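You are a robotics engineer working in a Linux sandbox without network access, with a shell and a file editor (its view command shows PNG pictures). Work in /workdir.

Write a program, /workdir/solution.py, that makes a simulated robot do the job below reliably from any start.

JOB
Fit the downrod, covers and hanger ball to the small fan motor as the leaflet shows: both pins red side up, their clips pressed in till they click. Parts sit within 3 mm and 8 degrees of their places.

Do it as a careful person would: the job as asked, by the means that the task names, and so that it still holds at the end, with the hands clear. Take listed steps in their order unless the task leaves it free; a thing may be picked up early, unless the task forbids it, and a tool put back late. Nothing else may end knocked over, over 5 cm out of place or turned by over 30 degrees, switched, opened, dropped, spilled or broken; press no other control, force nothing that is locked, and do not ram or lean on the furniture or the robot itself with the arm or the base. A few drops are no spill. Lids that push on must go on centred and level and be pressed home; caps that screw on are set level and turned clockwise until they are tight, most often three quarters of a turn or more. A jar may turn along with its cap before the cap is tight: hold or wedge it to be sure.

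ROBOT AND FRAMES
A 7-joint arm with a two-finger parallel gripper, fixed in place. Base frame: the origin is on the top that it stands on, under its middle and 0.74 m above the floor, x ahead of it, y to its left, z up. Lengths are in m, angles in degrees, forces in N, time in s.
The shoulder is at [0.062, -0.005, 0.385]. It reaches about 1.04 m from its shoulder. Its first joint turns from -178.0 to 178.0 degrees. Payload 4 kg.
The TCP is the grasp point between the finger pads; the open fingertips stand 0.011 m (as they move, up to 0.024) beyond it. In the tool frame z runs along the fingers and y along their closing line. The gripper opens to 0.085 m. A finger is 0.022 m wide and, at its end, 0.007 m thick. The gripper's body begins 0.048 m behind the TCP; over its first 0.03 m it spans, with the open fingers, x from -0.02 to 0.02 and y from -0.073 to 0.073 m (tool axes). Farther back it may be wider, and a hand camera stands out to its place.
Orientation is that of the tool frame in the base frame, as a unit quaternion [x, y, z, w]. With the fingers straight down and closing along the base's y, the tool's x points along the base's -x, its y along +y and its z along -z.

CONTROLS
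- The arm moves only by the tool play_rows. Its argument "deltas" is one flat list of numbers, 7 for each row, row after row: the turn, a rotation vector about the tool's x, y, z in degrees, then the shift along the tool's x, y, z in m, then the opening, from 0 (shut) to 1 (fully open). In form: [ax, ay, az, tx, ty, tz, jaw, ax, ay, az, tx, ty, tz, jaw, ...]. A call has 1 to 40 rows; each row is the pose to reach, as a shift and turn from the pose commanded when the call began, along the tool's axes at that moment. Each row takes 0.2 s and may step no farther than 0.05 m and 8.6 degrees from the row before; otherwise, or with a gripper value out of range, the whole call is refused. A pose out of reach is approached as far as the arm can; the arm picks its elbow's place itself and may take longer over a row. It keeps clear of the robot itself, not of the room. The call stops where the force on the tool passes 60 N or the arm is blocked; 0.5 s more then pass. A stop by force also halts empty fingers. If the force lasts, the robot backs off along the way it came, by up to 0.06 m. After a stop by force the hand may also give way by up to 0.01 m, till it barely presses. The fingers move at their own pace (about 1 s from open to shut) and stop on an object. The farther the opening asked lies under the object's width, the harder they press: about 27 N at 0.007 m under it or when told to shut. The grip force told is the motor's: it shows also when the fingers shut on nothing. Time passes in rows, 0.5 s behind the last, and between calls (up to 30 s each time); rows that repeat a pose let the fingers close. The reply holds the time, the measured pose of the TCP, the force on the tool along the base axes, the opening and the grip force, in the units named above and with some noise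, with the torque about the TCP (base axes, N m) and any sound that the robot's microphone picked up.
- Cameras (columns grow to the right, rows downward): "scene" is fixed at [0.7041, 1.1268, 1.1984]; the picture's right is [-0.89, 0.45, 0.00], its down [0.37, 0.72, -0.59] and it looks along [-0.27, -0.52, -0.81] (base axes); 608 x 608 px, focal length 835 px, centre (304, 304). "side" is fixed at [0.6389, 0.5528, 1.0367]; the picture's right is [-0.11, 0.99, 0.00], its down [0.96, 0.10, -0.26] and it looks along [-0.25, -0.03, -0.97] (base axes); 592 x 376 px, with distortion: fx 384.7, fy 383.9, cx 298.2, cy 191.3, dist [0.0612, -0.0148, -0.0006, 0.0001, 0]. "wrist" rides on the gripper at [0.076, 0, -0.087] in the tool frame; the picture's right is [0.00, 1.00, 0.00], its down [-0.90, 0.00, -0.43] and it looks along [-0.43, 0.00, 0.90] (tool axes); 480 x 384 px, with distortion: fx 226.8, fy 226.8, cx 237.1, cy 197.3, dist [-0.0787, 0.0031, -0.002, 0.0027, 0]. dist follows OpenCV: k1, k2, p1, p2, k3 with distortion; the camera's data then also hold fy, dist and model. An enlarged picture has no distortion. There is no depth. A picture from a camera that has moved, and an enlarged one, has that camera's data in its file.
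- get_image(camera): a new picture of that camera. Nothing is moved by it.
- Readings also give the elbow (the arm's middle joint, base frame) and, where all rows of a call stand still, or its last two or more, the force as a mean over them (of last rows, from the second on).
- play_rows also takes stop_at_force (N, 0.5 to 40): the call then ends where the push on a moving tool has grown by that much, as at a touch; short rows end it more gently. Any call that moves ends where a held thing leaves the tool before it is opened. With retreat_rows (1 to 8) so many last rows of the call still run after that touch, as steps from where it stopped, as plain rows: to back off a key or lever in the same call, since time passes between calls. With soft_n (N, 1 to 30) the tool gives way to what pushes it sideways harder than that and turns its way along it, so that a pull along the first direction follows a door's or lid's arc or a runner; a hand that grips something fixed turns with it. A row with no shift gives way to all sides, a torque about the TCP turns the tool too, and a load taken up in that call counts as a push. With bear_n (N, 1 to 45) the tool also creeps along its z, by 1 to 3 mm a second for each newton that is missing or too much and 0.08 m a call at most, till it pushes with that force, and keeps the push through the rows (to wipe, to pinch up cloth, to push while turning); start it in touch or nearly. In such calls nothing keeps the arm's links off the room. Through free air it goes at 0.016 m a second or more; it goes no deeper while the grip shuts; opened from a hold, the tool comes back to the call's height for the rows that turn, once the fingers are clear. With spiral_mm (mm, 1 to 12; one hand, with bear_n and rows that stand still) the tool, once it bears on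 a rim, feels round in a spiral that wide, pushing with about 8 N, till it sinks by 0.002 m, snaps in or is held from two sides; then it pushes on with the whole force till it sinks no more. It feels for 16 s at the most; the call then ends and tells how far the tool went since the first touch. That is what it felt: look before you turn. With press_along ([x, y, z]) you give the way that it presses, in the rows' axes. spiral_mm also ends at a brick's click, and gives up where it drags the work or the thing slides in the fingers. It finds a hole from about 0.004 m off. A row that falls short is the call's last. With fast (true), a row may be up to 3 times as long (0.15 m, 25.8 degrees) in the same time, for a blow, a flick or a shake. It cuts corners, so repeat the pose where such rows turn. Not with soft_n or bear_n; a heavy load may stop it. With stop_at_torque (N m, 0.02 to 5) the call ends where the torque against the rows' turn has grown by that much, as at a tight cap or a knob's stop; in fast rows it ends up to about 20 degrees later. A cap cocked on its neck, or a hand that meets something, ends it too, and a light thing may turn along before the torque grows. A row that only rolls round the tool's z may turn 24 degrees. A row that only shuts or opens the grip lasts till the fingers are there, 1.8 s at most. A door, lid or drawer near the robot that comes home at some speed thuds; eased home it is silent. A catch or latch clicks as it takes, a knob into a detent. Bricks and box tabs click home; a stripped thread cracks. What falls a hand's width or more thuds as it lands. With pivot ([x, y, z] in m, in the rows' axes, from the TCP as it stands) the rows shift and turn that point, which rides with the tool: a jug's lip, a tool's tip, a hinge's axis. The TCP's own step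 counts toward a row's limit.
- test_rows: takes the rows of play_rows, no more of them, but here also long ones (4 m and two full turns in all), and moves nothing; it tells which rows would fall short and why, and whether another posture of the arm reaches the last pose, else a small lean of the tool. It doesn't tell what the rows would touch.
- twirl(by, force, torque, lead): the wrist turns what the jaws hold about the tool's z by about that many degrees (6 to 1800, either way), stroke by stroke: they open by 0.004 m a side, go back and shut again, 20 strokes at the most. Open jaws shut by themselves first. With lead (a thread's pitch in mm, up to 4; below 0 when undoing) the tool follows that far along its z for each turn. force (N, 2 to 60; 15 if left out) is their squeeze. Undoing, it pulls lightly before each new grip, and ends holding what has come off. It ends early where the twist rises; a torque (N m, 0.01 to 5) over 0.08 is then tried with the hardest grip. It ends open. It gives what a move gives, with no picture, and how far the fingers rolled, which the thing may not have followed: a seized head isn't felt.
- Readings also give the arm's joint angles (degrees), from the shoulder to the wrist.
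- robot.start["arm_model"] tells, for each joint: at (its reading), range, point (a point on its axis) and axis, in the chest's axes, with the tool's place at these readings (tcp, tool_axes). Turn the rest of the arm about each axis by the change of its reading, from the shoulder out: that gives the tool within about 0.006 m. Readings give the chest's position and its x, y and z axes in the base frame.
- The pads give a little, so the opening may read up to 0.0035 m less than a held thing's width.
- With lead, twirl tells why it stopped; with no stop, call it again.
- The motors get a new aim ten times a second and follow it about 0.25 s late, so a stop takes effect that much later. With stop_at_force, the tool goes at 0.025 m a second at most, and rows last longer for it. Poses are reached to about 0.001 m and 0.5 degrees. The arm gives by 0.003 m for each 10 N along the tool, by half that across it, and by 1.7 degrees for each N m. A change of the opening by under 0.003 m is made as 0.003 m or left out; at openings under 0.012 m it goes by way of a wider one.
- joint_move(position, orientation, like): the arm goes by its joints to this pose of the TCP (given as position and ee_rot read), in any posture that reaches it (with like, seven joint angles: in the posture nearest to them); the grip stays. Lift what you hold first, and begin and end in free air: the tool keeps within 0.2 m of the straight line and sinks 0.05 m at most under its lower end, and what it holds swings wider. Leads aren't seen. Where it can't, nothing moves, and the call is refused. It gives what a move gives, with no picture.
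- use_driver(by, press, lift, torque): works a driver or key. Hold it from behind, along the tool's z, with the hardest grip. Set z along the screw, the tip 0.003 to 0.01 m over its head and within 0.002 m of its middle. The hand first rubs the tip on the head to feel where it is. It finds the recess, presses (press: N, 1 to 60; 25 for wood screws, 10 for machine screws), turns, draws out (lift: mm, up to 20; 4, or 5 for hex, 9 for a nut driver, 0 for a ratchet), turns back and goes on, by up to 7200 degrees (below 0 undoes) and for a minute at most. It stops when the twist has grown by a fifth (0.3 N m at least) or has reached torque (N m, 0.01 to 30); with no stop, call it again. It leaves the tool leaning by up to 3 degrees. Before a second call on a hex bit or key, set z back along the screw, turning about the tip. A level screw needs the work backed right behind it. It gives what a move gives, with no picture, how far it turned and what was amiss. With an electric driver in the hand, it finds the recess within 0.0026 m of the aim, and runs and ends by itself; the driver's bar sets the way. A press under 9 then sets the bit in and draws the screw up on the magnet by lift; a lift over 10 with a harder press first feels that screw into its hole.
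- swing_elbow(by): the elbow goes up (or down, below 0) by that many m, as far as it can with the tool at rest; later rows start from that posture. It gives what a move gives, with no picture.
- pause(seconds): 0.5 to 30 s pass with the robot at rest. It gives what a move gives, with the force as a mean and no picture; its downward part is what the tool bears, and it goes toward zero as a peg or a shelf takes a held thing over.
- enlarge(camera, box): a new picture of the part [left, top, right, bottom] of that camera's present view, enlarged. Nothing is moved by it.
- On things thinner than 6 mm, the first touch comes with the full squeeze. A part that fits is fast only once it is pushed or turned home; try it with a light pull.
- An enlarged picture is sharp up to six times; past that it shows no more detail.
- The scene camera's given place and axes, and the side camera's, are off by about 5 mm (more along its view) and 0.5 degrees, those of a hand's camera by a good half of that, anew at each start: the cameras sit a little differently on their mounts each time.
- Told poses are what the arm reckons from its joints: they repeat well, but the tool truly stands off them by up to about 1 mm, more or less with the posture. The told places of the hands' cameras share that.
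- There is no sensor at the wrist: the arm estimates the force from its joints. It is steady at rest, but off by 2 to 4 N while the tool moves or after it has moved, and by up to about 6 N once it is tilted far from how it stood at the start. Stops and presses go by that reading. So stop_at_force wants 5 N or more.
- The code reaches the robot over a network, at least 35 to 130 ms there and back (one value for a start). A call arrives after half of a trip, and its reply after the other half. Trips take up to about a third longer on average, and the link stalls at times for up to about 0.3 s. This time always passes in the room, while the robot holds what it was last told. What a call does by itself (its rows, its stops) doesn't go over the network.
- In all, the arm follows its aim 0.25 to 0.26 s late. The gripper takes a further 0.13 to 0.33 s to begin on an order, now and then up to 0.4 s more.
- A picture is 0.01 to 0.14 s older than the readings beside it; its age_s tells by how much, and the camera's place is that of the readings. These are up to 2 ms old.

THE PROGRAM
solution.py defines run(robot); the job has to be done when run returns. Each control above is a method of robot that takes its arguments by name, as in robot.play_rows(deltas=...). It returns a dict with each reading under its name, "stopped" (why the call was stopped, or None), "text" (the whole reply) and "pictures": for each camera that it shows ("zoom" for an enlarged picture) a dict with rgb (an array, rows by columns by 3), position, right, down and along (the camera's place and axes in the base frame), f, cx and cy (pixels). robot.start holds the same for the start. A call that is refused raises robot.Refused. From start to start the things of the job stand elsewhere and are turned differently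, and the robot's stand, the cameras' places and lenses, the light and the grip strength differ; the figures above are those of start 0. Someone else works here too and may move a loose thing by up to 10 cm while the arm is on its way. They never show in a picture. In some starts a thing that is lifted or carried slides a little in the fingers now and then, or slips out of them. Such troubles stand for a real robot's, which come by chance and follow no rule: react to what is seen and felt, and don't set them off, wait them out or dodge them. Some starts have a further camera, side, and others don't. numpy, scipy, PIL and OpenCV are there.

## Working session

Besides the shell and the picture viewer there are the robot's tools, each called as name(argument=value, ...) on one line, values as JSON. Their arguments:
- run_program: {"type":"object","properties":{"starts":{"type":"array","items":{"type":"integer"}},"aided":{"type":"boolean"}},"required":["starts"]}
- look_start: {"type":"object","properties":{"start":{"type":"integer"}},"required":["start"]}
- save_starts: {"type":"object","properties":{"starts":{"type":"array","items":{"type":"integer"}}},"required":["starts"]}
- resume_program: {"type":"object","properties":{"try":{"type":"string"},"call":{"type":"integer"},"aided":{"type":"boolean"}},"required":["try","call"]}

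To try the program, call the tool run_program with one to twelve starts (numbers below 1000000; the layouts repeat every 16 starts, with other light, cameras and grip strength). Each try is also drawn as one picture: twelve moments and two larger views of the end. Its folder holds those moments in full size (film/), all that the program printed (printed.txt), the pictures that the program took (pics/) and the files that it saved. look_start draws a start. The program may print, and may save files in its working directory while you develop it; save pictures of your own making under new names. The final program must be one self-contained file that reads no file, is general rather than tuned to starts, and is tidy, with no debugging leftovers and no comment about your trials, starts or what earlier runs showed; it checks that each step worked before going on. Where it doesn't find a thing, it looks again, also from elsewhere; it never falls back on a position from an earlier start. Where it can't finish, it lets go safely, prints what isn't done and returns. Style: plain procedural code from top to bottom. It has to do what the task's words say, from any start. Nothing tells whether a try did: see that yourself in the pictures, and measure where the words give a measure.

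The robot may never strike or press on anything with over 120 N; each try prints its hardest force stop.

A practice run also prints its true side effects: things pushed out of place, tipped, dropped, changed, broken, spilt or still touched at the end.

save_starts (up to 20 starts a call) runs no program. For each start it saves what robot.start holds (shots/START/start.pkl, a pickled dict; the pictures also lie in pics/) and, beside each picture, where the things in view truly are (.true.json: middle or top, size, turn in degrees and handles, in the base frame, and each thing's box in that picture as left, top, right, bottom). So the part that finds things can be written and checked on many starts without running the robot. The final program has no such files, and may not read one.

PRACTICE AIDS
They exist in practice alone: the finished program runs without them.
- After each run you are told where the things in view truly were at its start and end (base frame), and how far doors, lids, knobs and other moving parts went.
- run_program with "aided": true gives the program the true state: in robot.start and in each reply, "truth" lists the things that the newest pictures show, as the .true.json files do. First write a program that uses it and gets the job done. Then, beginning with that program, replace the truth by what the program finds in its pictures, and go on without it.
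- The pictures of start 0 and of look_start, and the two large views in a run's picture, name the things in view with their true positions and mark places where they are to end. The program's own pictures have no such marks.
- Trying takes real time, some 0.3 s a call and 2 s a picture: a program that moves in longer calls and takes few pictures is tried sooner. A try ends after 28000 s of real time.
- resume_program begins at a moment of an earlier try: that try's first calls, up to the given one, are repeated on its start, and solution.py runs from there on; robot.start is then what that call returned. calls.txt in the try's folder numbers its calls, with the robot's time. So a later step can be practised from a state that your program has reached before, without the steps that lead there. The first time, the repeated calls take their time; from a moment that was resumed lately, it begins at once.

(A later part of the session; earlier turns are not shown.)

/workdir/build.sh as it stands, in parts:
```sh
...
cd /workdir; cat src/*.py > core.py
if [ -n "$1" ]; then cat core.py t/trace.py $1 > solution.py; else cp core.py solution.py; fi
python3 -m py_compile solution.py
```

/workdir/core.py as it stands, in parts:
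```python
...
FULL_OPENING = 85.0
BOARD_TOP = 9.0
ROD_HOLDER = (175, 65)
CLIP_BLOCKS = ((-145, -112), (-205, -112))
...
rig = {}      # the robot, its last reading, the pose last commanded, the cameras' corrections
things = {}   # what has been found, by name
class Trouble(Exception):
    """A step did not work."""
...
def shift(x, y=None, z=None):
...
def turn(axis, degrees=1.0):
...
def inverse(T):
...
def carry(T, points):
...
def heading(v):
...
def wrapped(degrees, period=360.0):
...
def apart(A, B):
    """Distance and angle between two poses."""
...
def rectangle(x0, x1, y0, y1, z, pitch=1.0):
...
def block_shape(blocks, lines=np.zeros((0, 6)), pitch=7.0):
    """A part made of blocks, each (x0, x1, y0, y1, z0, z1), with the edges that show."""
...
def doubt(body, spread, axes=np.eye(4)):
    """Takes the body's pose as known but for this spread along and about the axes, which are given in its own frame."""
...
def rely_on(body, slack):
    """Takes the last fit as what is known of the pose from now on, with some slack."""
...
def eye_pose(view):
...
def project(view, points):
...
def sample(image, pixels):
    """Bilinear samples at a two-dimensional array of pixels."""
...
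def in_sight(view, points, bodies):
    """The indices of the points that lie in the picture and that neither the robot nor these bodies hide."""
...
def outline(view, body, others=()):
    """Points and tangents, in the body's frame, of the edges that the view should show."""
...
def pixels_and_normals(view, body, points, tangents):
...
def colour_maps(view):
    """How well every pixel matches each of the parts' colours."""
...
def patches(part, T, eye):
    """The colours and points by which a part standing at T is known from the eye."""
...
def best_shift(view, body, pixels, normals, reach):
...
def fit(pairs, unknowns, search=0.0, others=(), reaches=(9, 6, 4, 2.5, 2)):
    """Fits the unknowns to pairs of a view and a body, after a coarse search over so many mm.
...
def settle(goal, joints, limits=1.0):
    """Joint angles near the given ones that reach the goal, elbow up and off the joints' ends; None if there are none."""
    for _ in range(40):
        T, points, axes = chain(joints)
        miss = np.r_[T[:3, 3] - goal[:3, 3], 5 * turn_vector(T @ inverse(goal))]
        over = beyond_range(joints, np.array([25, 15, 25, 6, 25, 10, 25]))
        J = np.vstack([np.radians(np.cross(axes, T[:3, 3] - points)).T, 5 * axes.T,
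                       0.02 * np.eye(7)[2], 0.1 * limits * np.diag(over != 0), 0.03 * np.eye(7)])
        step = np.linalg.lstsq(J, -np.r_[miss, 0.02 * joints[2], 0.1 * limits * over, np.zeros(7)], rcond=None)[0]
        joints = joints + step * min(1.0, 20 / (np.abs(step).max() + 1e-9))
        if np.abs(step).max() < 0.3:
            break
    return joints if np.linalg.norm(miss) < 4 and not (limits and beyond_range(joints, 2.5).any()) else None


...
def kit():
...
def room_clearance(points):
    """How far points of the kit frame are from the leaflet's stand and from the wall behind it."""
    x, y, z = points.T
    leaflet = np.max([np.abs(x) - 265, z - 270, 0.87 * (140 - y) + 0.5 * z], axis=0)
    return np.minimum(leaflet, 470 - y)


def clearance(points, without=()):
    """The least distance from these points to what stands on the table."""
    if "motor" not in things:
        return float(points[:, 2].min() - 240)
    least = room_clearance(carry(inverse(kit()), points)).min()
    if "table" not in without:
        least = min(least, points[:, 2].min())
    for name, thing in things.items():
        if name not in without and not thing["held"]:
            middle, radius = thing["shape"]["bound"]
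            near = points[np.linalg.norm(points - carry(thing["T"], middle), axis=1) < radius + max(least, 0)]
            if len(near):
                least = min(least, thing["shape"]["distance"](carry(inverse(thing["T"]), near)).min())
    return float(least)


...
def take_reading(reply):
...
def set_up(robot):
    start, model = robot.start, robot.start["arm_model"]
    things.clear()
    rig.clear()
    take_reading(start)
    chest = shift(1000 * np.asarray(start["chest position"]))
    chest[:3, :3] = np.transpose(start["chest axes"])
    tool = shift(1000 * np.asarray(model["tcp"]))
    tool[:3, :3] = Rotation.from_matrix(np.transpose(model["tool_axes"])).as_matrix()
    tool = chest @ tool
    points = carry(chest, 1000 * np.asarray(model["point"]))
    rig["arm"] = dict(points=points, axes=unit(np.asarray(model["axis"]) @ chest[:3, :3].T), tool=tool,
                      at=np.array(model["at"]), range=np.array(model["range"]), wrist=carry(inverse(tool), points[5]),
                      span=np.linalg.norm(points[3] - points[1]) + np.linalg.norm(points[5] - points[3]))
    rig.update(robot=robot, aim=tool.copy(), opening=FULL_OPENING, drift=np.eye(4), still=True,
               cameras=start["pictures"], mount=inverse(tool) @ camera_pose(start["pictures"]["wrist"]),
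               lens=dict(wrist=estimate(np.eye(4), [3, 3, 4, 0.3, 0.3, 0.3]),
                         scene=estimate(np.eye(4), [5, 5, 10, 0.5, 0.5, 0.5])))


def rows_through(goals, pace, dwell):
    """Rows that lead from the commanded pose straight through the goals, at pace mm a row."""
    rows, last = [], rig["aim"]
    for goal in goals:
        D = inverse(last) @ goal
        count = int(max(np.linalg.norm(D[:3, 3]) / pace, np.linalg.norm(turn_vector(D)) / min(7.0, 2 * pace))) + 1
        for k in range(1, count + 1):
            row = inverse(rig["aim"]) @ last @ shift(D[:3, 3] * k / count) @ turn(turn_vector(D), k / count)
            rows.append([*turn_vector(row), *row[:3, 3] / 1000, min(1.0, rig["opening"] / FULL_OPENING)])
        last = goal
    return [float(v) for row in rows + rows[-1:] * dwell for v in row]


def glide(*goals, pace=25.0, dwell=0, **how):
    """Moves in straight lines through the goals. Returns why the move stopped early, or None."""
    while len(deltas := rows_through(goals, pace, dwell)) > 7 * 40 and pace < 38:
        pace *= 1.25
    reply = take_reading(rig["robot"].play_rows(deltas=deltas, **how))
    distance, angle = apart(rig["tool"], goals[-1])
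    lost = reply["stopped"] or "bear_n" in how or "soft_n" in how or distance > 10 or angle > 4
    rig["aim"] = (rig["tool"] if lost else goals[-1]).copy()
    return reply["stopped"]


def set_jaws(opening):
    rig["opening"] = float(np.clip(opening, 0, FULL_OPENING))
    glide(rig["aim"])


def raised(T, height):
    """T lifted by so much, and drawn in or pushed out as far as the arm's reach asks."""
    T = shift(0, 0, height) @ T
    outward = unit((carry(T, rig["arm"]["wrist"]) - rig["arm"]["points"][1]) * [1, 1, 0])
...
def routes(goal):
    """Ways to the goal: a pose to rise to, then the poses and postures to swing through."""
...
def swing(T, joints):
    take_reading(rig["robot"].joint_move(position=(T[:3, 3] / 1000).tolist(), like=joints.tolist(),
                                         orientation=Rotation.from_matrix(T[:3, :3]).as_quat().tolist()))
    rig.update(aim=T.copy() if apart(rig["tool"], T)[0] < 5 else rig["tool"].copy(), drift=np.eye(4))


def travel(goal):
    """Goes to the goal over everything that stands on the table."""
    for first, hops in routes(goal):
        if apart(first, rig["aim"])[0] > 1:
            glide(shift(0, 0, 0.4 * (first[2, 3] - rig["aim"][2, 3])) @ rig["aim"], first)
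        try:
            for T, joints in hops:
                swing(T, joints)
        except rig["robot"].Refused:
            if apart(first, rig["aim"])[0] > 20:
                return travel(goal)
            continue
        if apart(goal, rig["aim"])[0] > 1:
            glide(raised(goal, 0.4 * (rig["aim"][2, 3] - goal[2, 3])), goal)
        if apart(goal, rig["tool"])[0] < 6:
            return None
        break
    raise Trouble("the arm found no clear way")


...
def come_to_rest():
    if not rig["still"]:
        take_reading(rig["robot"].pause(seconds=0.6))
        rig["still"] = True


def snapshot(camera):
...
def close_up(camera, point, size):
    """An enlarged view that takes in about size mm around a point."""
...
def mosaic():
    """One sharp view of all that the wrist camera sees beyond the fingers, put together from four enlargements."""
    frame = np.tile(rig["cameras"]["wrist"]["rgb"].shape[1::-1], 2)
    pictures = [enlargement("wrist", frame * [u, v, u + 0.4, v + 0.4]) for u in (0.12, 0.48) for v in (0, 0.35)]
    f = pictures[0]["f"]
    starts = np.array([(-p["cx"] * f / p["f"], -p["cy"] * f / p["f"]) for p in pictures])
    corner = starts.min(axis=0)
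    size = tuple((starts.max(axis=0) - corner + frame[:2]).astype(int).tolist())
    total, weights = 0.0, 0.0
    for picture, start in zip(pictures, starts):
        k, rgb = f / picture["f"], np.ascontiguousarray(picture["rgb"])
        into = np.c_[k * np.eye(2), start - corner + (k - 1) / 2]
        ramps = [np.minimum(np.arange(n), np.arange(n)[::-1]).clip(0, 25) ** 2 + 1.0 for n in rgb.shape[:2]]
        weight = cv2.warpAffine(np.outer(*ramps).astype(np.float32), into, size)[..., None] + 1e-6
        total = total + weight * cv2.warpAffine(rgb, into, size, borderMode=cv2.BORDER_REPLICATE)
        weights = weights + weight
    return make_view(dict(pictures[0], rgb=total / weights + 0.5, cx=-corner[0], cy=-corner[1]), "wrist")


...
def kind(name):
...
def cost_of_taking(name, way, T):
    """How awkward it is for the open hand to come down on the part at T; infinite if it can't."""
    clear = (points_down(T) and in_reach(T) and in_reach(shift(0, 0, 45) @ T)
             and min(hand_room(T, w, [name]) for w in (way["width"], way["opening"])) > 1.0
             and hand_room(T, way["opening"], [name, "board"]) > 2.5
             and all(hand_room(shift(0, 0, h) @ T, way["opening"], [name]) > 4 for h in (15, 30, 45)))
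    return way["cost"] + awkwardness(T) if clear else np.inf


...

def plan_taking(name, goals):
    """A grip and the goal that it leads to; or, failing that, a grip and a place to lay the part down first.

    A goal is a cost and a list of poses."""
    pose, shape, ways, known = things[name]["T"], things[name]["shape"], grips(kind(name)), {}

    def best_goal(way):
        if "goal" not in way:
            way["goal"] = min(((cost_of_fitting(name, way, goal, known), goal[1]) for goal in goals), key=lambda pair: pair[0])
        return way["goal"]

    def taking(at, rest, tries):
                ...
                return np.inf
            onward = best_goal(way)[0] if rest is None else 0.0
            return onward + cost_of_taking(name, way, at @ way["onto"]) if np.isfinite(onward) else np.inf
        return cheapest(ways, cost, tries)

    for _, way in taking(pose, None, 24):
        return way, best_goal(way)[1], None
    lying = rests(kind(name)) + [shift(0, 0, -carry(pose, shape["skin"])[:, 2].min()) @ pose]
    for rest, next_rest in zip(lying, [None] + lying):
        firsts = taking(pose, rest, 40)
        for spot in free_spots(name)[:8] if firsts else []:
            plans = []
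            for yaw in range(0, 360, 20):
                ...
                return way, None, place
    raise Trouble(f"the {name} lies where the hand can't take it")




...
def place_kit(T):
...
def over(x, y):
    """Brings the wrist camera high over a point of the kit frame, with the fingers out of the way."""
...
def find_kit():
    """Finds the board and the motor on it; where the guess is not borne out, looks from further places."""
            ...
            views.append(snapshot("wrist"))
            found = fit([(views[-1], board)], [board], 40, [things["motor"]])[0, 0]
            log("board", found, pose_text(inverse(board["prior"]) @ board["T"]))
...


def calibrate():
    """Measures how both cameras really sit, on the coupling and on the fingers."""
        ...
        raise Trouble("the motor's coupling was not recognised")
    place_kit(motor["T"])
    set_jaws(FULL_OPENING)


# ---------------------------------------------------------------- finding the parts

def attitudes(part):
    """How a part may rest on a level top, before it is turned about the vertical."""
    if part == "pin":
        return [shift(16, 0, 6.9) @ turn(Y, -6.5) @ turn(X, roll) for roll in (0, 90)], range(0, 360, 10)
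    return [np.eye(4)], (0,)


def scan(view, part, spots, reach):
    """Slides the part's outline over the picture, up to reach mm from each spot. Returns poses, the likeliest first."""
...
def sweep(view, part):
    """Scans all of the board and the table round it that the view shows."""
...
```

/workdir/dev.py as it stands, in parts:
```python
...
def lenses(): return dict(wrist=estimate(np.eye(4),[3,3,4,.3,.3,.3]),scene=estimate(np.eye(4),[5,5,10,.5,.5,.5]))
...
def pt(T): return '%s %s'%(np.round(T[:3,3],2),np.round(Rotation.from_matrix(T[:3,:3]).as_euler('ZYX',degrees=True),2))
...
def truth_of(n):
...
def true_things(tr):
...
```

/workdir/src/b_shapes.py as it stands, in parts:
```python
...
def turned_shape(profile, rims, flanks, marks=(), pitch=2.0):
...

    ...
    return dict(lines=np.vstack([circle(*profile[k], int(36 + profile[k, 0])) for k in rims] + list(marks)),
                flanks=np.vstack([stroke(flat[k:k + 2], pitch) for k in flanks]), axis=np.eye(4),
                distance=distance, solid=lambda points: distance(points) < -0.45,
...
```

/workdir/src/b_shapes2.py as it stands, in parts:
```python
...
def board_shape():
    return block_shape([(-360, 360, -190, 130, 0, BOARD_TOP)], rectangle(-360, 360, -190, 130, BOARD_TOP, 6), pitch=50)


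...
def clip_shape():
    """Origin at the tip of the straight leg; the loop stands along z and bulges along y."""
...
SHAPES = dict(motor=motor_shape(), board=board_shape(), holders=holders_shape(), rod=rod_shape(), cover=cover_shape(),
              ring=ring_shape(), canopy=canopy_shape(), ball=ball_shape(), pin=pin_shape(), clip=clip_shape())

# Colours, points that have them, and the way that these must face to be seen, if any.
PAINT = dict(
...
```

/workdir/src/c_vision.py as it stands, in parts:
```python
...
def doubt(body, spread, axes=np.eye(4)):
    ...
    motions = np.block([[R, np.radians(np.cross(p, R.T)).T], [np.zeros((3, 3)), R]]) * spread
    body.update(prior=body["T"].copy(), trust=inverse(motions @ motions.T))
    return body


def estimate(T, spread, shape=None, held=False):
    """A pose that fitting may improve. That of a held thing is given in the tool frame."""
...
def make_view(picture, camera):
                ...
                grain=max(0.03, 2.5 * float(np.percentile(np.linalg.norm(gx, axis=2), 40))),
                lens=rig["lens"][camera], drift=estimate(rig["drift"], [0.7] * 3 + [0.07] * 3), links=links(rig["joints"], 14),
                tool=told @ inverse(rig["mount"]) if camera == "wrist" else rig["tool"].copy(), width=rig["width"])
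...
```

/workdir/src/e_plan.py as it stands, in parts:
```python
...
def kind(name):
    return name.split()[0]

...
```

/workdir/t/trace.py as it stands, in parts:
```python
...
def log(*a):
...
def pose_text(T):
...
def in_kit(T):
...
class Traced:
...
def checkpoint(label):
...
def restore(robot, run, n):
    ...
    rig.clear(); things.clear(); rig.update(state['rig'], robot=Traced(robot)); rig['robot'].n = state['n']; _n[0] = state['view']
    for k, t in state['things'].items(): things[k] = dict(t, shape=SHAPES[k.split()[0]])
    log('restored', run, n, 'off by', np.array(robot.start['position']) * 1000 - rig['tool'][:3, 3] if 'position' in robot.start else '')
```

```bash
cd /workdir && python3 - <<'EOF'
s=open('src/b_shapes2.py').read()
s=s.replace('''    return block_shape([(-360, 360, -190, 130, 0, BOARD_TOP)], rectangle(-360, 360, -190, 130, BOARD_TOP, 6), pitch=50)
''','''    lines = np.vstack([rectangle(-360, 360, -190, 130, z, 7) for z in (0, BOARD_TOP)])
    return block_shape([(-360, 360, -190, 130, 0, BOARD_TOP)], lines, pitch=50)
''')
s=s.replace('''clip=clip_shape())
''','''clip=clip_shape())
STAND = block_shape([(-85, 140, -140, 240, 0, 115), (-90, -5, 135, 220, 100, 1200)], pitch=500)   # the robot's plate and pole
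''')
open('src/b_shapes2.py','w').write(s)

s=open('src/d_arm.py').read()
s=s.replace('''    """How far points of the kit frame are from the leaflet's stand and from the wall behind it."""
    x, y, z = points.T
    leaflet = np.max([np.abs(x) - 265, z - 270, 0.87 * (140 - y) + 0.5 * z], axis=0)
    return np.minimum(leaflet, 470 - y)
''','''    """How far points of the kit frame are from the leaflet, the wiring boxes beside the board and the wall."""
    x, y, z = points.T
    leaflet = np.max([np.abs(x) - 265, z - 270, 0.87 * (140 - y) + 0.5 * z], axis=0)
    return np.min([leaflet, np.max([405 - x, 40 - y, z - 45], axis=0), 470 - y], axis=0)
''')
s=s.replace('''    least = room_clearance(carry(inverse(kit()), points)).min()
''','''    least = min(room_clearance(carry(inverse(kit()), points)).min(), STAND["distance"](points).min())
''')
s=s.replace("np.array([25, 15, 25, 6, 25, 10, 25])","np.array([25, 3, 25, 6, 25, 10, 25])")
s=s.replace('''    rig.update(robot=robot,''','''    rig["arm"]["range"][1, 0] = -6.0   # farther back the upper arm comes near the pole
    rig.update(robot=robot,''')
s=s.replace('''range=np.array(model["range"])''','''range=np.array(model["range"], float)''')
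s=s.replace('''def set_jaws(opening):
    rig["opening"] = float(np.clip(opening, 0, FULL_OPENING))
    glide(rig["aim"])
''','''def set_jaws(opening):
    """Orders an opening and waits for the fingers."""
    before, rig["opening"] = rig["width"], float(np.clip(opening, 0, FULL_OPENING))
    glide(rig["aim"])
    for _ in range(4):
        if rig["opening"] > before + 2 and abs(rig["width"] - rig["opening"]) > 1.5:
            glide(rig["aim"], dwell=2)
''')
s=s.replace('''    rig["aim"] = (rig["tool"] if lost else goals[-1]).copy()
    return reply["stopped"]
''','''    rig["aim"] = (rig["tool"] if lost else goals[-1]).copy()
    check_grip(reply)
    return reply["stopped"]
''')
s=s.replace('''def rows_through(''','''def held():
    return next((name for name, thing in things.items() if thing["held"]), None)


def check_grip(reply):
    """Notices when the held part is no longer between the fingers."""
    name = held()
    if name and ("left the tool" in str(reply["stopped"]) or rig["width"] < 0.5 * things[name]["way"]["width"] - 0.2):
        things[name].update(T=rig["tool"] @ things[name]["T"], held=False, lost=True)
        raise Trouble(f"the {name} slipped out of the fingers")


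def rows_through(''')
s=s.replace('''    take_reading(rig["robot"].joint_move(position=(T[:3, 3] / 1000).tolist(), like=joints.tolist(),
                                         orientation=Rotation.from_matrix(T[:3, :3]).as_quat().tolist()))
    rig.update(aim=T.copy() if apart(rig["tool"], T)[0] < 5 else rig["tool"].copy(), drift=np.eye(4))
''','''    reply = take_reading(rig["robot"].joint_move(position=(T[:3, 3] / 1000).tolist(), like=joints.tolist(),
                                                 orientation=Rotation.from_matrix(T[:3, :3]).as_quat().tolist()))
    rig.update(aim=T.copy() if apart(rig["tool"], T)[0] < 5 else rig["tool"].copy(), drift=np.eye(4))
    check_grip(reply)
    if reply["stopped"]:
        raise Trouble("the arm met something on its way")
''')
s=s.replace('''    for first, hops in routes(goal):
        if apart(first, rig["aim"])[0] > 1:
            glide(shift(0, 0, 0.4 * (first[2, 3] - rig["aim"][2, 3])) @ rig["aim"], first)
''','''    for first, hops in islice(routes(goal), 8):
        if apart(first, rig["aim"])[0] > 1:
            glide(shift(0, 0, 0.4 * (first[2, 3] - rig["aim"][2, 3])) @ rig["aim"], first)
''')
s=s.replace('''        take_reading(rig["robot"].pause(seconds=0.6))
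        rig["still"] = True
''','''        check_grip(take_reading(rig["robot"].pause(seconds=0.6)))
        rig["still"] = True
''')
s=s.replace('''        if name not in without and not thing["held"]:''','''        if name not in without and not thing["held"] and not thing.get("lost"):''')
open('src/d_arm.py','w').write(s)

s=open('src/e_plan.py').read()
s=s.replace('''[name]) > 4 for h in (15, 30, 45)))''','''[name]) > 4 for h in (15, 30, 50, 80, 120, 170)))''')
s=s.replace('''def plan_taking(name, goals):
    """A grip and the goal that it leads to; or, failing that, a grip and a place to lay the part down first.

    A goal is a cost and a list of poses."""''','''def plan_taking(name, goals, relay=True):
    """A grip and the goal that it leads to; or, failing that, a grip and a place to lay the part down first.

    A goal is a cost and a list of poses. Returns None if there is no plan."""''')
s=s.replace('''    for rest, next_rest in zip(lying, [None] + lying):
''','''    for rest, next_rest in zip(lying, [None] + lying) if relay else []:
''')
s=s.replace('''    raise Trouble(f"the {name} lies where the hand can't take it")
''','''    return None
''')
open('src/e_plan.py','w').write(s)

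s=open('src/g_search.py').read()
s=s.replace('''fit([(views[-1], board)], [board], 40,''','''fit([(views[-1], board)], [board, rig["lens"]["wrist"]], 40,''')
s=s.replace('''    place_kit(motor["T"])
    set_jaws(FULL_OPENING)
''','''    place_kit(motor["T"])
    set_jaws(FULL_OPENING)


def calibrate_scene_camera():
    """Measures how the scene camera really stands, on the board and the coupling."""
    lens, motor = rig["lens"]["scene"], things["motor"]
    pairs = [(snapshot("scene"), things["board"])]
    fit(pairs, [lens], 30, [motor])
    pairs.append((close_up("scene", carry(kit(), [0, 0, 105]), 90), motor))
    found = fit(pairs, [lens], 8, [motor])
    log("scene", found.round(2).ravel(), pose_text(lens["T"]))
    rely_on(lens, [0.3, 0.3, 1, 0.015, 0.015, 0.05])
''')
open('src/g_search.py','w').write(s)
EOF
git mv 2>/dev/null; mv src/g_search.py src/f_kit.py; rm src/f_grip.py; mv src/h_find.py src/g_find.py
python3 - <<'EOF'
s=open('/workdir/src/g_find.py').read()
head='''

# ---------------------------------------------------------------- measuring parts

def tool_now():
    return rig["tool"] @ rig["drift"]


def pose_of(name):
    return tool_now() @ things[name]["T"] if things[name]["held"] else things[name]["T"]


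def middle_of(name):
    return carry(pose_of(name), things[name]["shape"]["bound"][0])


def bystanders(but=None):
    """What may stand between a camera and a part."""
    return [thing for name, thing in things.items() if name != but and not thing.get("lost")]


def both_cameras(point, size):
    wrist, scene = close_up("wrist", point, size), close_up("scene", point, size)
    scene["drift"] = wrist["drift"]
    return [wrist, scene]


def agreement(found):
    """The share of an outline that lies on edges, over several views, each counted by how much of it it shows."""
    weights = np.minimum(found[:, 1], 0.3)
    return float(found[:, 0] @ weights / max(weights.sum(), 0.15))


def best_fit(views, bodies, unknowns, others, searches):
    """Fits the bodies to the views, with ever wider searches while one of them sits badly. Returns their agreements."""
    start, best = [u["T"] for u in unknowns], None
    for search in searches:
        for u, T in zip(unknowns, start):
            u["T"] = T
        found = fit([(view, body) for body in bodies for view in views], unknowns, search, others)
        quality = [agreement(rows) for rows in found.reshape(len(bodies), len(views), 2)]
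        if best is None or sum(quality) > sum(best[0]) + 0.03:
            best = quality, [(u["T"], u["scatter"]) for u in unknowns]; rig["dbg"] = found.round(2).tolist(), search
        if min(best[0]) > 0.75:
            break
    for u, (T, scatter) in zip(unknowns, best[1]):
        u.update(T=T, scatter=scatter)
    return best[0]


def observe(point, size, names, loose={}):
    """Looks at the named things and refits the held one, those that are loose by a given spread, and the arm's drift.

    Returns how well the first of them agrees with the pictures."""
    views = both_cameras(point, size)
    drift, lens = views[0]["drift"], rig["lens"]["scene"]
    free = [doubt(things[name], spread) for name, spread in loose.items()] + [things[name] for name in names if things[name]["held"]]
    before = {n: things[n]["T"] for n in names}
    quality = best_fit(views, [things[name] for name in names], free + [drift, lens], bystanders(), (0, 4, 12))
    rig["drift"] = drift["T"]
    log("observe", names, np.round(quality, 2).tolist(), rig["dbg"], "drift", pose_text(rig["drift"]))
    for n in names:
        if things[n]["held"] or n in loose: log("    ", n, "change", pose_text(inverse(before[n]) @ things[n]["T"]), "now", pose_text(in_kit(pose_of(n))))
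    return quality[0]
'''
s=head+s+'''

def floor_gap(T, shape):
    """How far a part at T is above the board and the table."""
    x, y, z = carry(inverse(kit()) @ T, shape["skin"]).T
    return np.min(z - BOARD_TOP * (SHAPES["board"]["distance"](np.c_[x, y, 0 * z + 1]) < 0))


def variants(part, T, eye):
    """The ways in which a part seen at about T may lie, each with the spread of its tilt."""
    shape = SHAPES[part]
    middle = carry(T, shape["bound"][0])
    if part in ("rod", "clip") and T[2, 2] > 0.9:
        return [(T, 2.0)]
    edge = np.abs(carry(inverse(kit()), middle)[:2] - SHAPES["board"]["bound"][0][:2]) - [360, 160]
    astride = abs(edge.max()) < shape["bound"][1]
    if part == "pin":
        turns = [turn(Z, heading(T[:3, 0])) @ turn(Y, pitch) @ turn(X, roll)
                 for pitch in ((-6.5, -18, 5) if astride else (-6.5,)) for roll in (0, 90, 180, 270)]
    else:
        level = turn(Z, heading(T[:3, 0]))
        turns = [turn(kit()[:3, 1 - np.argmax(edge)], tilt) @ level for tilt in ((0, 12, -12) if astride else (0,))]
    poses = []
    for R in turns:
        pose = shift(middle) @ R @ shift(-shape["bound"][0])
        for _ in range(2):
            pose = shift((middle - eye) * floor_gap(pose, shape) / (eye[2] - middle[2])) @ pose
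        poses.append((pose, 6.0 if astride else 1.5))
    return poses


def tint(views, part, T, others):
    """How well the colours at a part's place match its own, in the views that show them."""
    matches = {}
    for view in views:
        for k, (colour, probes) in enumerate(patches(part, T, eye_pose(view)[:3, 3])):
            probes = probes[in_sight(view, probes, others)]
            if len(probes):
                matches.setdefault(colour, []).append(sample(colour_maps(view)[colour], project(view, probes)[None]).mean())
    return float(np.mean([np.mean(values) for values in matches.values()] or [1.0]))


def recognise(name, T):
    """Looks closely at where a part may be and tries each way that it may lie there. Returns whether it is there."""
    part, shape = kind(name), SHAPES[kind(name)]
    views = both_cameras(carry(T, shape["bound"][0]), 2.3 * shape["bound"][1] + 20)
    others, rated = bystanders(name), []
    for pose, tilt in variants(part, T, eye_pose(views[0])[:3, 3]):
        body = dict(T=pose, shape=shape, held=False)
        doubt(body, [3, 3, 2, tilt, tilt, 8], inverse(pose) @ shift(carry(pose, shape["bound"][0])))
        views[0]["drift"]["T"] = rig["drift"]
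        edges = best_fit(views, [body], [body, views[0]["drift"]], others, (0, 6))[0]
        colour = tint(views, part, body["T"], others)
        rated.append((edges * (0.4 + 0.6 * colour), body, (round(edges, 2), round(colour, 2), rig["dbg"])))
    quality, body, dbg = max(rated, key=lambda pair: pair[0])
    log("recognise", name, round(quality, 2), dbg, pose_text(in_kit(body["T"])), "others", [round(r[0], 2) for r in rated])
    if quality > 0.5:
        things[name] = body
    return quality > 0.5


def usual_place(name):
    """Where the kit's holders have a part, which is where to look first."""
    x, y = CLIP_BLOCKS[name == "clip 2"]
    places = dict(rod=shift(*ROD_HOLDER, BOARD_TOP) @ turn(Z, 25), clip=shift(x, y - 2.4, 13.7))
    return [kit() @ places[kind(name)]] if kind(name) in places else []


def search(names, near=()):
    """Looks down on the table from one place after another, first over the given points, till the parts are found."""
    missing = list(names)
    lookouts = [carry(inverse(kit()), point)[:2] for point in near]
    for x, y in lookouts + [(230, -50), (-230, -50), (0, -130), (330, -150), (-330, -150), (150, 60), (-150, 60)]:
        over(x, y)
        view, swept = mosaic(), {}
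        for name in list(missing):
            part, tried = kind(name), []
            if part not in swept:
                swept[part] = [T for score, T in sweep(view, part) if score > 0.25]
            for T in usual_place(name) + swept[part]:
                middle = carry(T, SHAPES[part]["bound"][0])
                new = all(np.linalg.norm(middle - other) > 15 for other in tried)
                if len(tried) < 4 and new and stands_free(name, T, view):
                    tried.append(middle)
                    if recognise(name, T):
                        missing.remove(name)
                        break
        if not missing:
            return
    raise Trouble("not found: " + ", ".join(missing))


def stands_free(name, T, view):
    """Whether the view shows this place and nothing else is known to be there."""
    middle = carry(T, SHAPES[kind(name)]["bound"][0])[None]
    return len(in_sight(view, middle, bystanders(name))) and clearance(middle, [name, "board", "table"]) > 2
'''
open('/workdir/src/g_find.py','w').write(s)
s=open('/workdir/src/d_arm.py').read()
s=s.replace('''for u in (0.12, 0.48) for v in (0, 0.35)]''','''for u in (0.15, 0.48) for v in (0, 0.33)]''').replace("u + 0.4, v + 0.4","u + 0.37, v + 0.37")
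s=s.replace('''    corner = starts.min(axis=0)
    size = tuple((starts.max(axis=0) - corner + frame[:2]).astype(int).tolist())
''','''    ends = starts + [frame[:2] * f / p["f"] for p in pictures]
    corner = np.sort(starts, axis=0)[1]
    size = tuple((np.sort(ends, axis=0)[-2] - corner).astype(int).tolist())
''')
open('/workdir/src/d_arm.py','w').write(s)
EOF
cat > t/collect3.py <<'EOF'
def run(robot):
    set_up(Traced(robot))
    try:
        find_kit(); calibrate(); over(230, -50); calibrate_scene_camera()
        search(["cover", "canopy", "rod", "ball", "ring", "pin 1", "pin 2", "clip 1", "clip 2"])
    except Exception:
        log(traceback.format_exc()); print(traceback.format_exc()[-400:])
    checkpoint('found')
EOF
./build.sh t/collect3.py && cat > t/cal1.py <<'EOF'
from dev import *
import core
core.log=print; core.pose_text=pt; core.in_kit=lambda T: inverse(kit())@T
for s in (1,3,4,5,7,8,9,10,11,12,14,15):
    L=lenses(); v=view(f'012_start{s}',16,L); z=view(f'012_start{s}',17,L); place_kit(v['things']['motor'][0]); lens=L['scene']; motor=things['motor']
    pairs=[(v,things['board'])]; a=fit(pairs,[lens],30,[motor]); pairs.append((z,motor)); f=fit(pairs,[lens],8,[motor])
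    tt=true_things(truth_of(s)); errs=[]
    for n in ('cover','canopy','rod','ring'):
        b=tt[n]; P,T=outline(v,b,[motor])
        if len(P)>50: errs.append(best_shift(v,b,*pixels_and_normals(v,b,P,T),5))
    print(s,a.ravel(),f.ravel(),pt(lens['T']),np.sqrt(np.diag(lens['scatter'])),np.array(errs).astype(int).tolist())
EOF
python3 -m t.cal1
```

```text
1 [0.75 0.67] [0.77 0.68 0.83 0.9 ] [-1.24  9.28  0.02] [0.19 0.35 0.15] [1.29 1.37 0.46 0.08 0.08 0.07] [[0, 1], [-1, 0], [0, 0], [-1, 1]]
3 [0.76 0.7 ] [0.87 0.71 0.84 0.89] [ -3.17   0.39 -10.72] [0.07 0.35 0.25] [1.18 1.28 0.44 0.08 0.07 0.06] [[-1, 0], [1, 0], [0, 0], [1, 0]]
4 [0.89 0.74] [0.9  0.74 0.89 0.93] [-6.27  5.21 -8.69] [0.8  0.54 0.42] [1.45 1.61 0.59 0.09 0.08 0.05] [[-2, 1], [1, 0], [0, 0], [0, 0]]
5 [0.89 0.75] [0.89 0.75 0.87 0.91] [ 7.27  1.56 -5.18] [-0.05  0.05 -0.24] [1.93 1.89 0.9  0.08 0.08 0.06] [[1, 0], [0, 0], [0, 0], [0, 0]]
7 [0.81 0.73] [0.71 0.73 0.83 0.93] [ 0.04  5.3  10.5 ] [-0.21  0.32 -0.27] [2.01 1.97 0.91 0.08 0.09 0.06] [[1, 0], [0, -1], [0, 0], [0, 0]]
8 [0.9  0.74] [0.9  0.74 0.84 0.93] [ 2.53  1.79 -1.41] [-0.01 -0.03  0.58] [1.33 1.37 0.58 0.08 0.08 0.06] [[0, 1], [0, 0], [0, 0], [0, 0]]
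9 [0.95 0.75] [0.94 0.75 0.93 0.91] [-3.52 -2.22  1.97] [ 0.09 -0.06 -0.21] [1.22 1.39 0.44 0.09 0.08 0.06] [[0, 0], [0, 0], [0, -1], [0, -1]]
10 [0.84 0.72] [0.81 0.72 0.82 0.88] [ 6.24  0.4  -6.13] [-0.63  0.39 -0.29] [1.77 1.73 0.86 0.07 0.08 0.07] [[2, 1], [1, 0], [1, 0], [1, 1]]
11 [0.91 0.72] [0.91 0.72 0.76 1.  ] [-5.09  1.09  0.32] [ 0.22 -0.44  0.29] [1.32 1.52 0.52 0.09 0.08 0.05] [[0, 0], [0, -1], [0, 0], [0, -1]]
12 [0.82 0.6 ] [0.82 0.6  0.82 0.9 ] [1.29 2.52 1.33] [ 0.53 -0.07  0.14] [1.19 1.23 0.49 0.07 0.07 0.07] [[0, 0], [0, 1], [0, 0], [0, 0]]
14 [0.93 0.73] [0.81 0.73 0.76 1.  ] [-8.77 -0.07 -8.06] [ 0.07 -0.12  0.3 ] [1.24 1.38 0.45 0.08 0.07 0.05] [[-1, 2], [0, 0], [0, 0], [0, 0]]
15 [0.91 0.72] [0.9  0.72 0.86 0.91] [0.11 3.61 1.23] [-0.39  0.49 -0.49] [1.73 1.76 0.73 0.08 0.08 0.06] [[0, 0], [0, 0], [0, 0], [0, 0]]
```

```bash
cd /workdir && cat > t/cal2.py <<'EOF'
from dev import *
for s in (1,3,4,5,7,8,9,10,11,12,14,15):
    vs=[view(f'012_start{s}',n) for n in (3,9,12)]; L=vs[1]['lens']; vs[0]['lens']=L; place_kit(vs[1]['things']['motor'][0]); y0=heading(kit()[:3,0])
    b=doubt(things['board'],[2,2,.3,.03,.03,1]); out=[]
    for use in ([0],[1,2]):
        b['T']=b['prior'].copy(); f=fit([(vs[i],b) for i in use],[b]+[vs[i]['drift'] for i in use],0,[things['motor']]); out+=[round(wrapped(heading(b['T'][:3,0]),45),2),(inverse(b['prior'])@b['T'])[:3,3],f[:,0]]
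    print(s,round(wrapped(y0,45),2),*out)
EOF
python3 -m t.cal2
```

```text
1 -0.31 -0.23 [ 1.38 -0.64 -0.15] [0.97] -0.23 [ 1.14 -0.7  -0.2 ] [0.94 0.88]
3 -0.21 -0.18 [ 1.45 -0.46 -0.1 ] [0.95] -0.12 [ 0.91 -0.55 -0.11] [0.98 0.9 ]
4 -0.47 -0.33 [ 1.86 -0.78 -0.12] [0.91] -0.26 [ 0.95 -0.87 -0.08] [0.88 0.89]
5 0.06 0.06 [ 1.31 -0.75 -0.18] [0.93] 0.1 [ 0.68 -0.83 -0.29] [0.93 0.87]
7 0.07 0.08 [ 1.79 -0.75 -0.19] [0.93] 0.11 [ 0.97 -0.68 -0.32] [0.87 0.86]
8 0.06 0.07 [ 1.83 -0.84 -0.08] [0.97] 0.07 [ 0.86 -1.2  -0.09] [0.96 0.93]
9 -0.1 -0.04 [ 2.51 -0.63 -0.17] [0.95] -0.02 [ 1.45 -0.79 -0.3 ] [0.95 0.89]
10 0.16 0.19 [ 2.46 -1.14 -0.09] [0.95] 0.22 [ 1.55 -1.56 -0.18] [0.97 0.87]
11 -0.12 -0.09 [ 2.13 -0.99 -0.12] [0.96] -0.06 [ 0.96 -1.14 -0.17] [0.97 0.89]
12 -0.01 0.09 [-2.7  -0.48 -0.08] [0.9] 0.01 [-1.47 -0.13  0.  ] [0.73 0.82]
14 -0.28 -0.18 [ 1.68 -1.4  -0.07] [0.96] -0.18 [ 0.77 -1.36 -0.03] [0.97 0.91]
15 -0.06 -0.01 [ 1.41 -0.69 -0.07] [0.9] 0.01 [ 0.96 -0.99 -0.1 ] [0.89 0.86]
```

```bash
cd /workdir && python3 - <<'EOF'
s=open('src/c_vision.py').read()
s=s.replace('''    body.update(prior=body["T"].copy(), trust=inverse(motions @ motions.T))
    return body
''','''    body.update(prior=body["T"].copy(), trust=inverse(motions @ motions.T))
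    if body["shape"] and body["shape"].get("plain"):
        body["trust"][5, 5] += 100   # nothing shows how it is turned about its axis
    return body
''').replace("[0.7] * 3 + [0.07] * 3","[0.7] * 3 + [0.1] * 3")
open('src/c_vision.py','w').write(s)
s=open('src/b_shapes.py').read()
s=s.replace('''for k in flanks]), axis=np.eye(4),''','''for k in flanks]), axis=np.eye(4), plain=not marks,''')
open('src/b_shapes.py','w').write(s)
s=open('src/f_kit.py').read()
s=s.replace("[0.3, 0.3, 1, 0.015, 0.015, 0.05]","[0.7, 0.7, 1.5, 0.02, 0.02, 0.1]")
open('src/f_kit.py','w').write(s)
s=open('src/e_plan.py').read()
s=s.replace("name.split()[0]","name.split()[-1]")
open('src/e_plan.py','w').write(s)
s=open('src/g_find.py').read()
s=s.replace('name == "clip 2"','name == "upper clip"')
open('src/g_find.py','w').write(s)
s=open('t/trace.py').read()
s=s.replace("k.split()[0]","k.split()[-1]")
open('t/trace.py','w').write(s)
EOF
cat > t/collect3.py <<'EOF'
def run(robot):
    set_up(Traced(robot))
    try:
        find_kit(); calibrate(); over(230, -50); calibrate_scene_camera()
        search(["cover", "canopy", "rod", "ball", "ring", "lower pin", "upper pin", "lower clip", "upper clip"])
    except Exception:
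        log(traceback.format_exc()); print(traceback.format_exc()[-400:])
    checkpoint('found')
    for w in (4.5, 6, 8, 13):
        set_jaws(0); glide(rig['aim'], dwell=4); rig['opening'] = w; out = []
        for k in range(5):
            r = rig['robot'].play_rows(deltas=[0, 0, 0, 0, 0, 0.0002 * (-1) ** k, w / 85]); out.append((r['t'], r['width']))
        log('JAW', w, out)
EOF
./build.sh t/collect3.py
```

```text
(no output)
```

run_program(starts=[0,5,7,8,12,15])

```text
start 0: the program ran to its end; ended at 107 s after 102 calls; force stops 0; side effects: none; picture: runs/013_start0/film.png
truly, at the start (base frame, m): short downrod middle [0.217, 0.665, 0.085], turned 115.0 degrees; cross pin middle [0.151, 0.723, 0.012], turned -53.0 degrees; coupling cover middle [0.302, 0.675, 0.053], turned 2.0 degrees; trim ring middle [0.382, 0.227, 0.014], turned -148.0 degrees; white canopy middle [0.219, 0.284, 0.035], turned -157.0 degrees; hanger ball middle [0.227, 0.765, 0.035], turned 60.0 degrees; cross pin middle [0.487, 0.557, 0.01], turned 171.0 degrees; small fan motor middle [0.282, 0.49, 0.066], turned 90.0 degrees; green kit board middle [0.312, 0.49, 0.017], turned 90.0 degrees
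truly, at the end (base frame, m): short downrod middle [0.217, 0.665, 0.085], turned 115.0 degrees; cross pin middle [0.151, 0.723, 0.012], turned -53.0 degrees; coupling cover middle [0.302, 0.675, 0.053], turned 2.0 degrees; trim ring middle [0.382, 0.227, 0.014], turned -148.0 degrees; white canopy middle [0.219, 0.284, 0.035], turned -157.0 degrees; hanger ball middle [0.227, 0.765, 0.035], turned 60.0 degrees; cross pin middle [0.487, 0.557, 0.01], turned 171.0 degrees; small fan motor middle [0.282, 0.49, 0.066], turned 90.0 degrees; green kit board middle [0.312, 0.49, 0.017], turned 90.0 degrees

start 5: the program ran to its end; ended at 97 s after 86 calls; force stops 0; side effects: none; picture: runs/013_start5/film.png
truly, at the start (base frame, m): short downrod middle [0.588, 0.282, 0.085], turned 70.0 degrees; cross pin middle [0.589, 0.347, 0.014], turned 33.0 degrees; coupling cover middle [0.824, 0.292, 0.053], turned 8.0 degrees; trim ring middle [0.232, -0.176, 0.005], turned 54.0 degrees; white canopy middle [0.303, -0.006, 0.035], turned -169.0 degrees; hanger ball middle [0.666, 0.345, 0.035], turned 15.0 degrees; cross pin middle [0.765, 0.092, 0.011], turned 10.0 degrees; spring clip middle [0.445, -0.112, 0.034], turned 45.0 degrees; small fan motor middle [0.511, 0.112, 0.066], turned 45.0 degrees; green kit board middle [0.532, 0.091, 0.017], turned 45.0 degrees; downrod leaflet middle [0.333, 0.325, 0.133], turned 49.0 degrees
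truly, at the end (base frame, m): short downrod middle [0.588, 0.282, 0.085], turned 70.0 degrees; cross pin middle [0.589, 0.347, 0.014], turned 33.0 degrees; coupling cover middle [0.824, 0.292, 0.053], turned 8.0 degrees; trim ring middle [0.232, -0.176, 0.005], turned 54.0 degrees; white canopy middle [0.303, -0.006, 0.035], turned -169.0 degrees; hanger ball middle [0.666, 0.345, 0.035], turned 15.0 degrees; cross pin middle [0.765, 0.092, 0.011], turned 10.0 degrees; small fan motor middle [0.511, 0.112, 0.066], turned 45.0 degrees; green kit board middle [0.532, 0.091, 0.017], turned 45.0 degrees

start 7: the program ran to its end; ended at 90 s after 88 calls; force stops 0; side effects: none; picture: runs/013_start7/film.png
truly, at the start (base frame, m): short downrod middle [0.217, 0.615, 0.085], turned 115.0 degrees; cross pin middle [0.278, 0.588, 0.014], turned -106.0 degrees; coupling cover middle [0.47, 0.771, 0.051], turned 128.0 degrees; trim ring middle [0.481, 0.341, 0.012], turned -15.0 degrees; white canopy middle [0.318, 0.097, 0.035], turned -140.0 degrees; hanger ball middle [0.227, 0.715, 0.035], turned 60.0 degrees; cross pin middle [0.369, 0.649, 0.014], turned -32.0 degrees; small fan motor middle [0.282, 0.44, 0.066], turned 90.0 degrees; green kit board middle [0.312, 0.44, 0.017], turned 90.0 degrees
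truly, at the end (base frame, m): short downrod middle [0.217, 0.615, 0.085], turned 115.0 degrees; cross pin middle [0.278, 0.588, 0.014], turned -106.0 degrees; coupling cover middle [0.47, 0.771, 0.051], turned 128.0 degrees; trim ring middle [0.481, 0.341, 0.012], turned -15.0 degrees; white canopy middle [0.318, 0.097, 0.035], turned -140.0 degrees; hanger ball middle [0.227, 0.715, 0.035], turned 60.0 degrees; cross pin middle [0.369, 0.649, 0.014], turned -32.0 degrees; spring clip middle [0.394, 0.296, 0.034], turned 90.0 degrees; small fan motor middle [0.282, 0.44, 0.066], turned 90.0 degrees; green kit board middle [0.312, 0.44, 0.017], turned 90.0 degrees

start 8: the program ran to its end; ended at 112 s after 106 calls; force stops 0; side effects: none; picture: runs/013_start8/film.png
truly, at the start (base frame, m): short downrod middle [0.588, 0.352, 0.085], turned 70.0 degrees; cross pin middle [0.858, 0.34, 0.013], turned -85.0 degrees; coupling cover middle [0.714, 0.211, 0.053], turned 40.0 degrees; trim ring middle [0.344, -0.121, 0.014], turned 112.0 degrees; white canopy middle [0.329, 0.07, 0.035], turned -12.0 degrees; hanger ball middle [0.666, 0.416, 0.035], turned 15.0 degrees; cross pin middle [0.814, 0.232, 0.016], turned -45.0 degrees; spring clip middle [0.445, -0.041, 0.034], turned 45.0 degrees
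truly, at the end (base frame, m): short downrod middle [0.588, 0.352, 0.085], turned 70.0 degrees; cross pin middle [0.858, 0.34, 0.013], turned -85.0 degrees; coupling cover middle [0.714, 0.211, 0.053], turned 40.0 degrees; trim ring middle [0.344, -0.121, 0.014], turned 112.0 degrees; white canopy middle [0.329, 0.07, 0.035], turned -12.0 degrees; hanger ball middle [0.666, 0.416, 0.035], turned 15.0 degrees; cross pin middle [0.814, 0.232, 0.016], turned -45.0 degrees; spring clip middle [0.445, -0.041, 0.034], turned 45.0 degrees; spring clip middle [0.487, 0.001, 0.034], turned 45.0 degrees

start 12: the program ran to its end; ended at 94 s after 84 calls; force stops 0; side effects: none; picture: runs/013_start12/film.png
truly, at the start (base frame, m): short downrod middle [0.402, 0.143, 0.085], turned -110.0 degrees; cross pin middle [0.404, 0.088, 0.014], turned -35.0 degrees; coupling cover middle [0.269, 0.34, 0.053], turned 136.0 degrees; trim ring middle [0.33, 0.441, 0.012], turned 18.0 degrees; white canopy middle [0.658, 0.407, 0.035], turned 48.0 degrees; hanger ball middle [0.324, 0.079, 0.035], turned -165.0 degrees; cross pin middle [0.423, 0.448, 0.014], turned -139.0 degrees; spring clip middle [0.545, 0.536, 0.034], turned -135.0 degrees; spring clip middle [0.503, 0.494, 0.034], turned -135.0 degrees; downrod leaflet middle [0.653, 0.105, 0.133], turned -130.0 degrees; small fan motor middle [0.479, 0.313, 0.066], turned -135.0 degrees; green kit board middle [0.458, 0.334, 0.017], turned -135.0 degrees
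truly, at the end (base frame, m): short downrod middle [0.402, 0.143, 0.085], turned -110.0 degrees; cross pin middle [0.404, 0.088, 0.014], turned -35.0 degrees; coupling cover middle [0.269, 0.34, 0.053], turned 136.0 degrees; trim ring middle [0.33, 0.441, 0.012], turned 18.0 degrees; white canopy middle [0.658, 0.407, 0.035], turned 48.0 degrees; hanger ball middle [0.324, 0.079, 0.035], turned -165.0 degrees; cross pin middle [0.423, 0.448, 0.014], turned -139.0 degrees; spring clip middle [0.545, 0.536, 0.034], turned -135.0 degrees; spring clip middle [0.503, 0.494, 0.034], turned -135.0 degrees; small fan motor middle [0.479, 0.313, 0.066], turned -135.0 degrees; green kit board middle [0.458, 0.334, 0.017], turned -135.0 degrees

start 15: the program ran to its end; ended at 118 s after 114 calls; force stops 0; side effects: none; picture: runs/013_start15/film.png
truly, at the start (base frame, m): short downrod middle [0.217, 0.615, 0.085], turned 115.0 degrees; cross pin middle [0.479, 0.691, 0.01], turned 155.0 degrees; coupling cover middle [0.455, 0.435, 0.053], turned 102.0 degrees; trim ring middle [0.237, 0.222, 0.014], turned 110.0 degrees; white canopy middle [0.278, 0.088, 0.035], turned 89.0 degrees; hanger ball middle [0.227, 0.715, 0.035], turned 60.0 degrees; cross pin middle [0.39, 0.697, 0.014], turned 2.0 degrees; spring clip middle [0.394, 0.236, 0.034], turned 90.0 degrees; spring clip middle [0.394, 0.296, 0.034], turned 90.0 degrees; downrod leaflet middle [0.02, 0.475, 0.133], turned 93.0 degrees; small fan motor middle [0.282, 0.44, 0.066], turned 90.0 degrees; green kit board middle [0.312, 0.44, 0.017], turned 90.0 degrees
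truly, at the end (base frame, m): short downrod middle [0.217, 0.615, 0.085], turned 115.0 degrees; cross pin middle [0.479, 0.691, 0.01], turned 155.0 degrees; coupling cover middle [0.455, 0.435, 0.053], turned 102.0 degrees; trim ring middle [0.237, 0.222, 0.014], turned 110.0 degrees; white canopy middle [0.278, 0.088, 0.035], turned 89.0 degrees; hanger ball middle [0.227, 0.715, 0.035], turned 60.0 degrees; cross pin middle [0.39, 0.697, 0.014], turned 2.0 degrees; spring clip middle [0.394, 0.236, 0.034], turned 90.0 degrees; spring clip middle [0.394, 0.296, 0.034], turned 90.0 degrees; downrod leaflet middle [0.02, 0.475, 0.133], turned 93.0 degrees; small fan motor middle [0.282, 0.44, 0.066], turned 90.0 degrees; green kit board middle [0.312, 0.44, 0.017], turned 90.0 degrees
```

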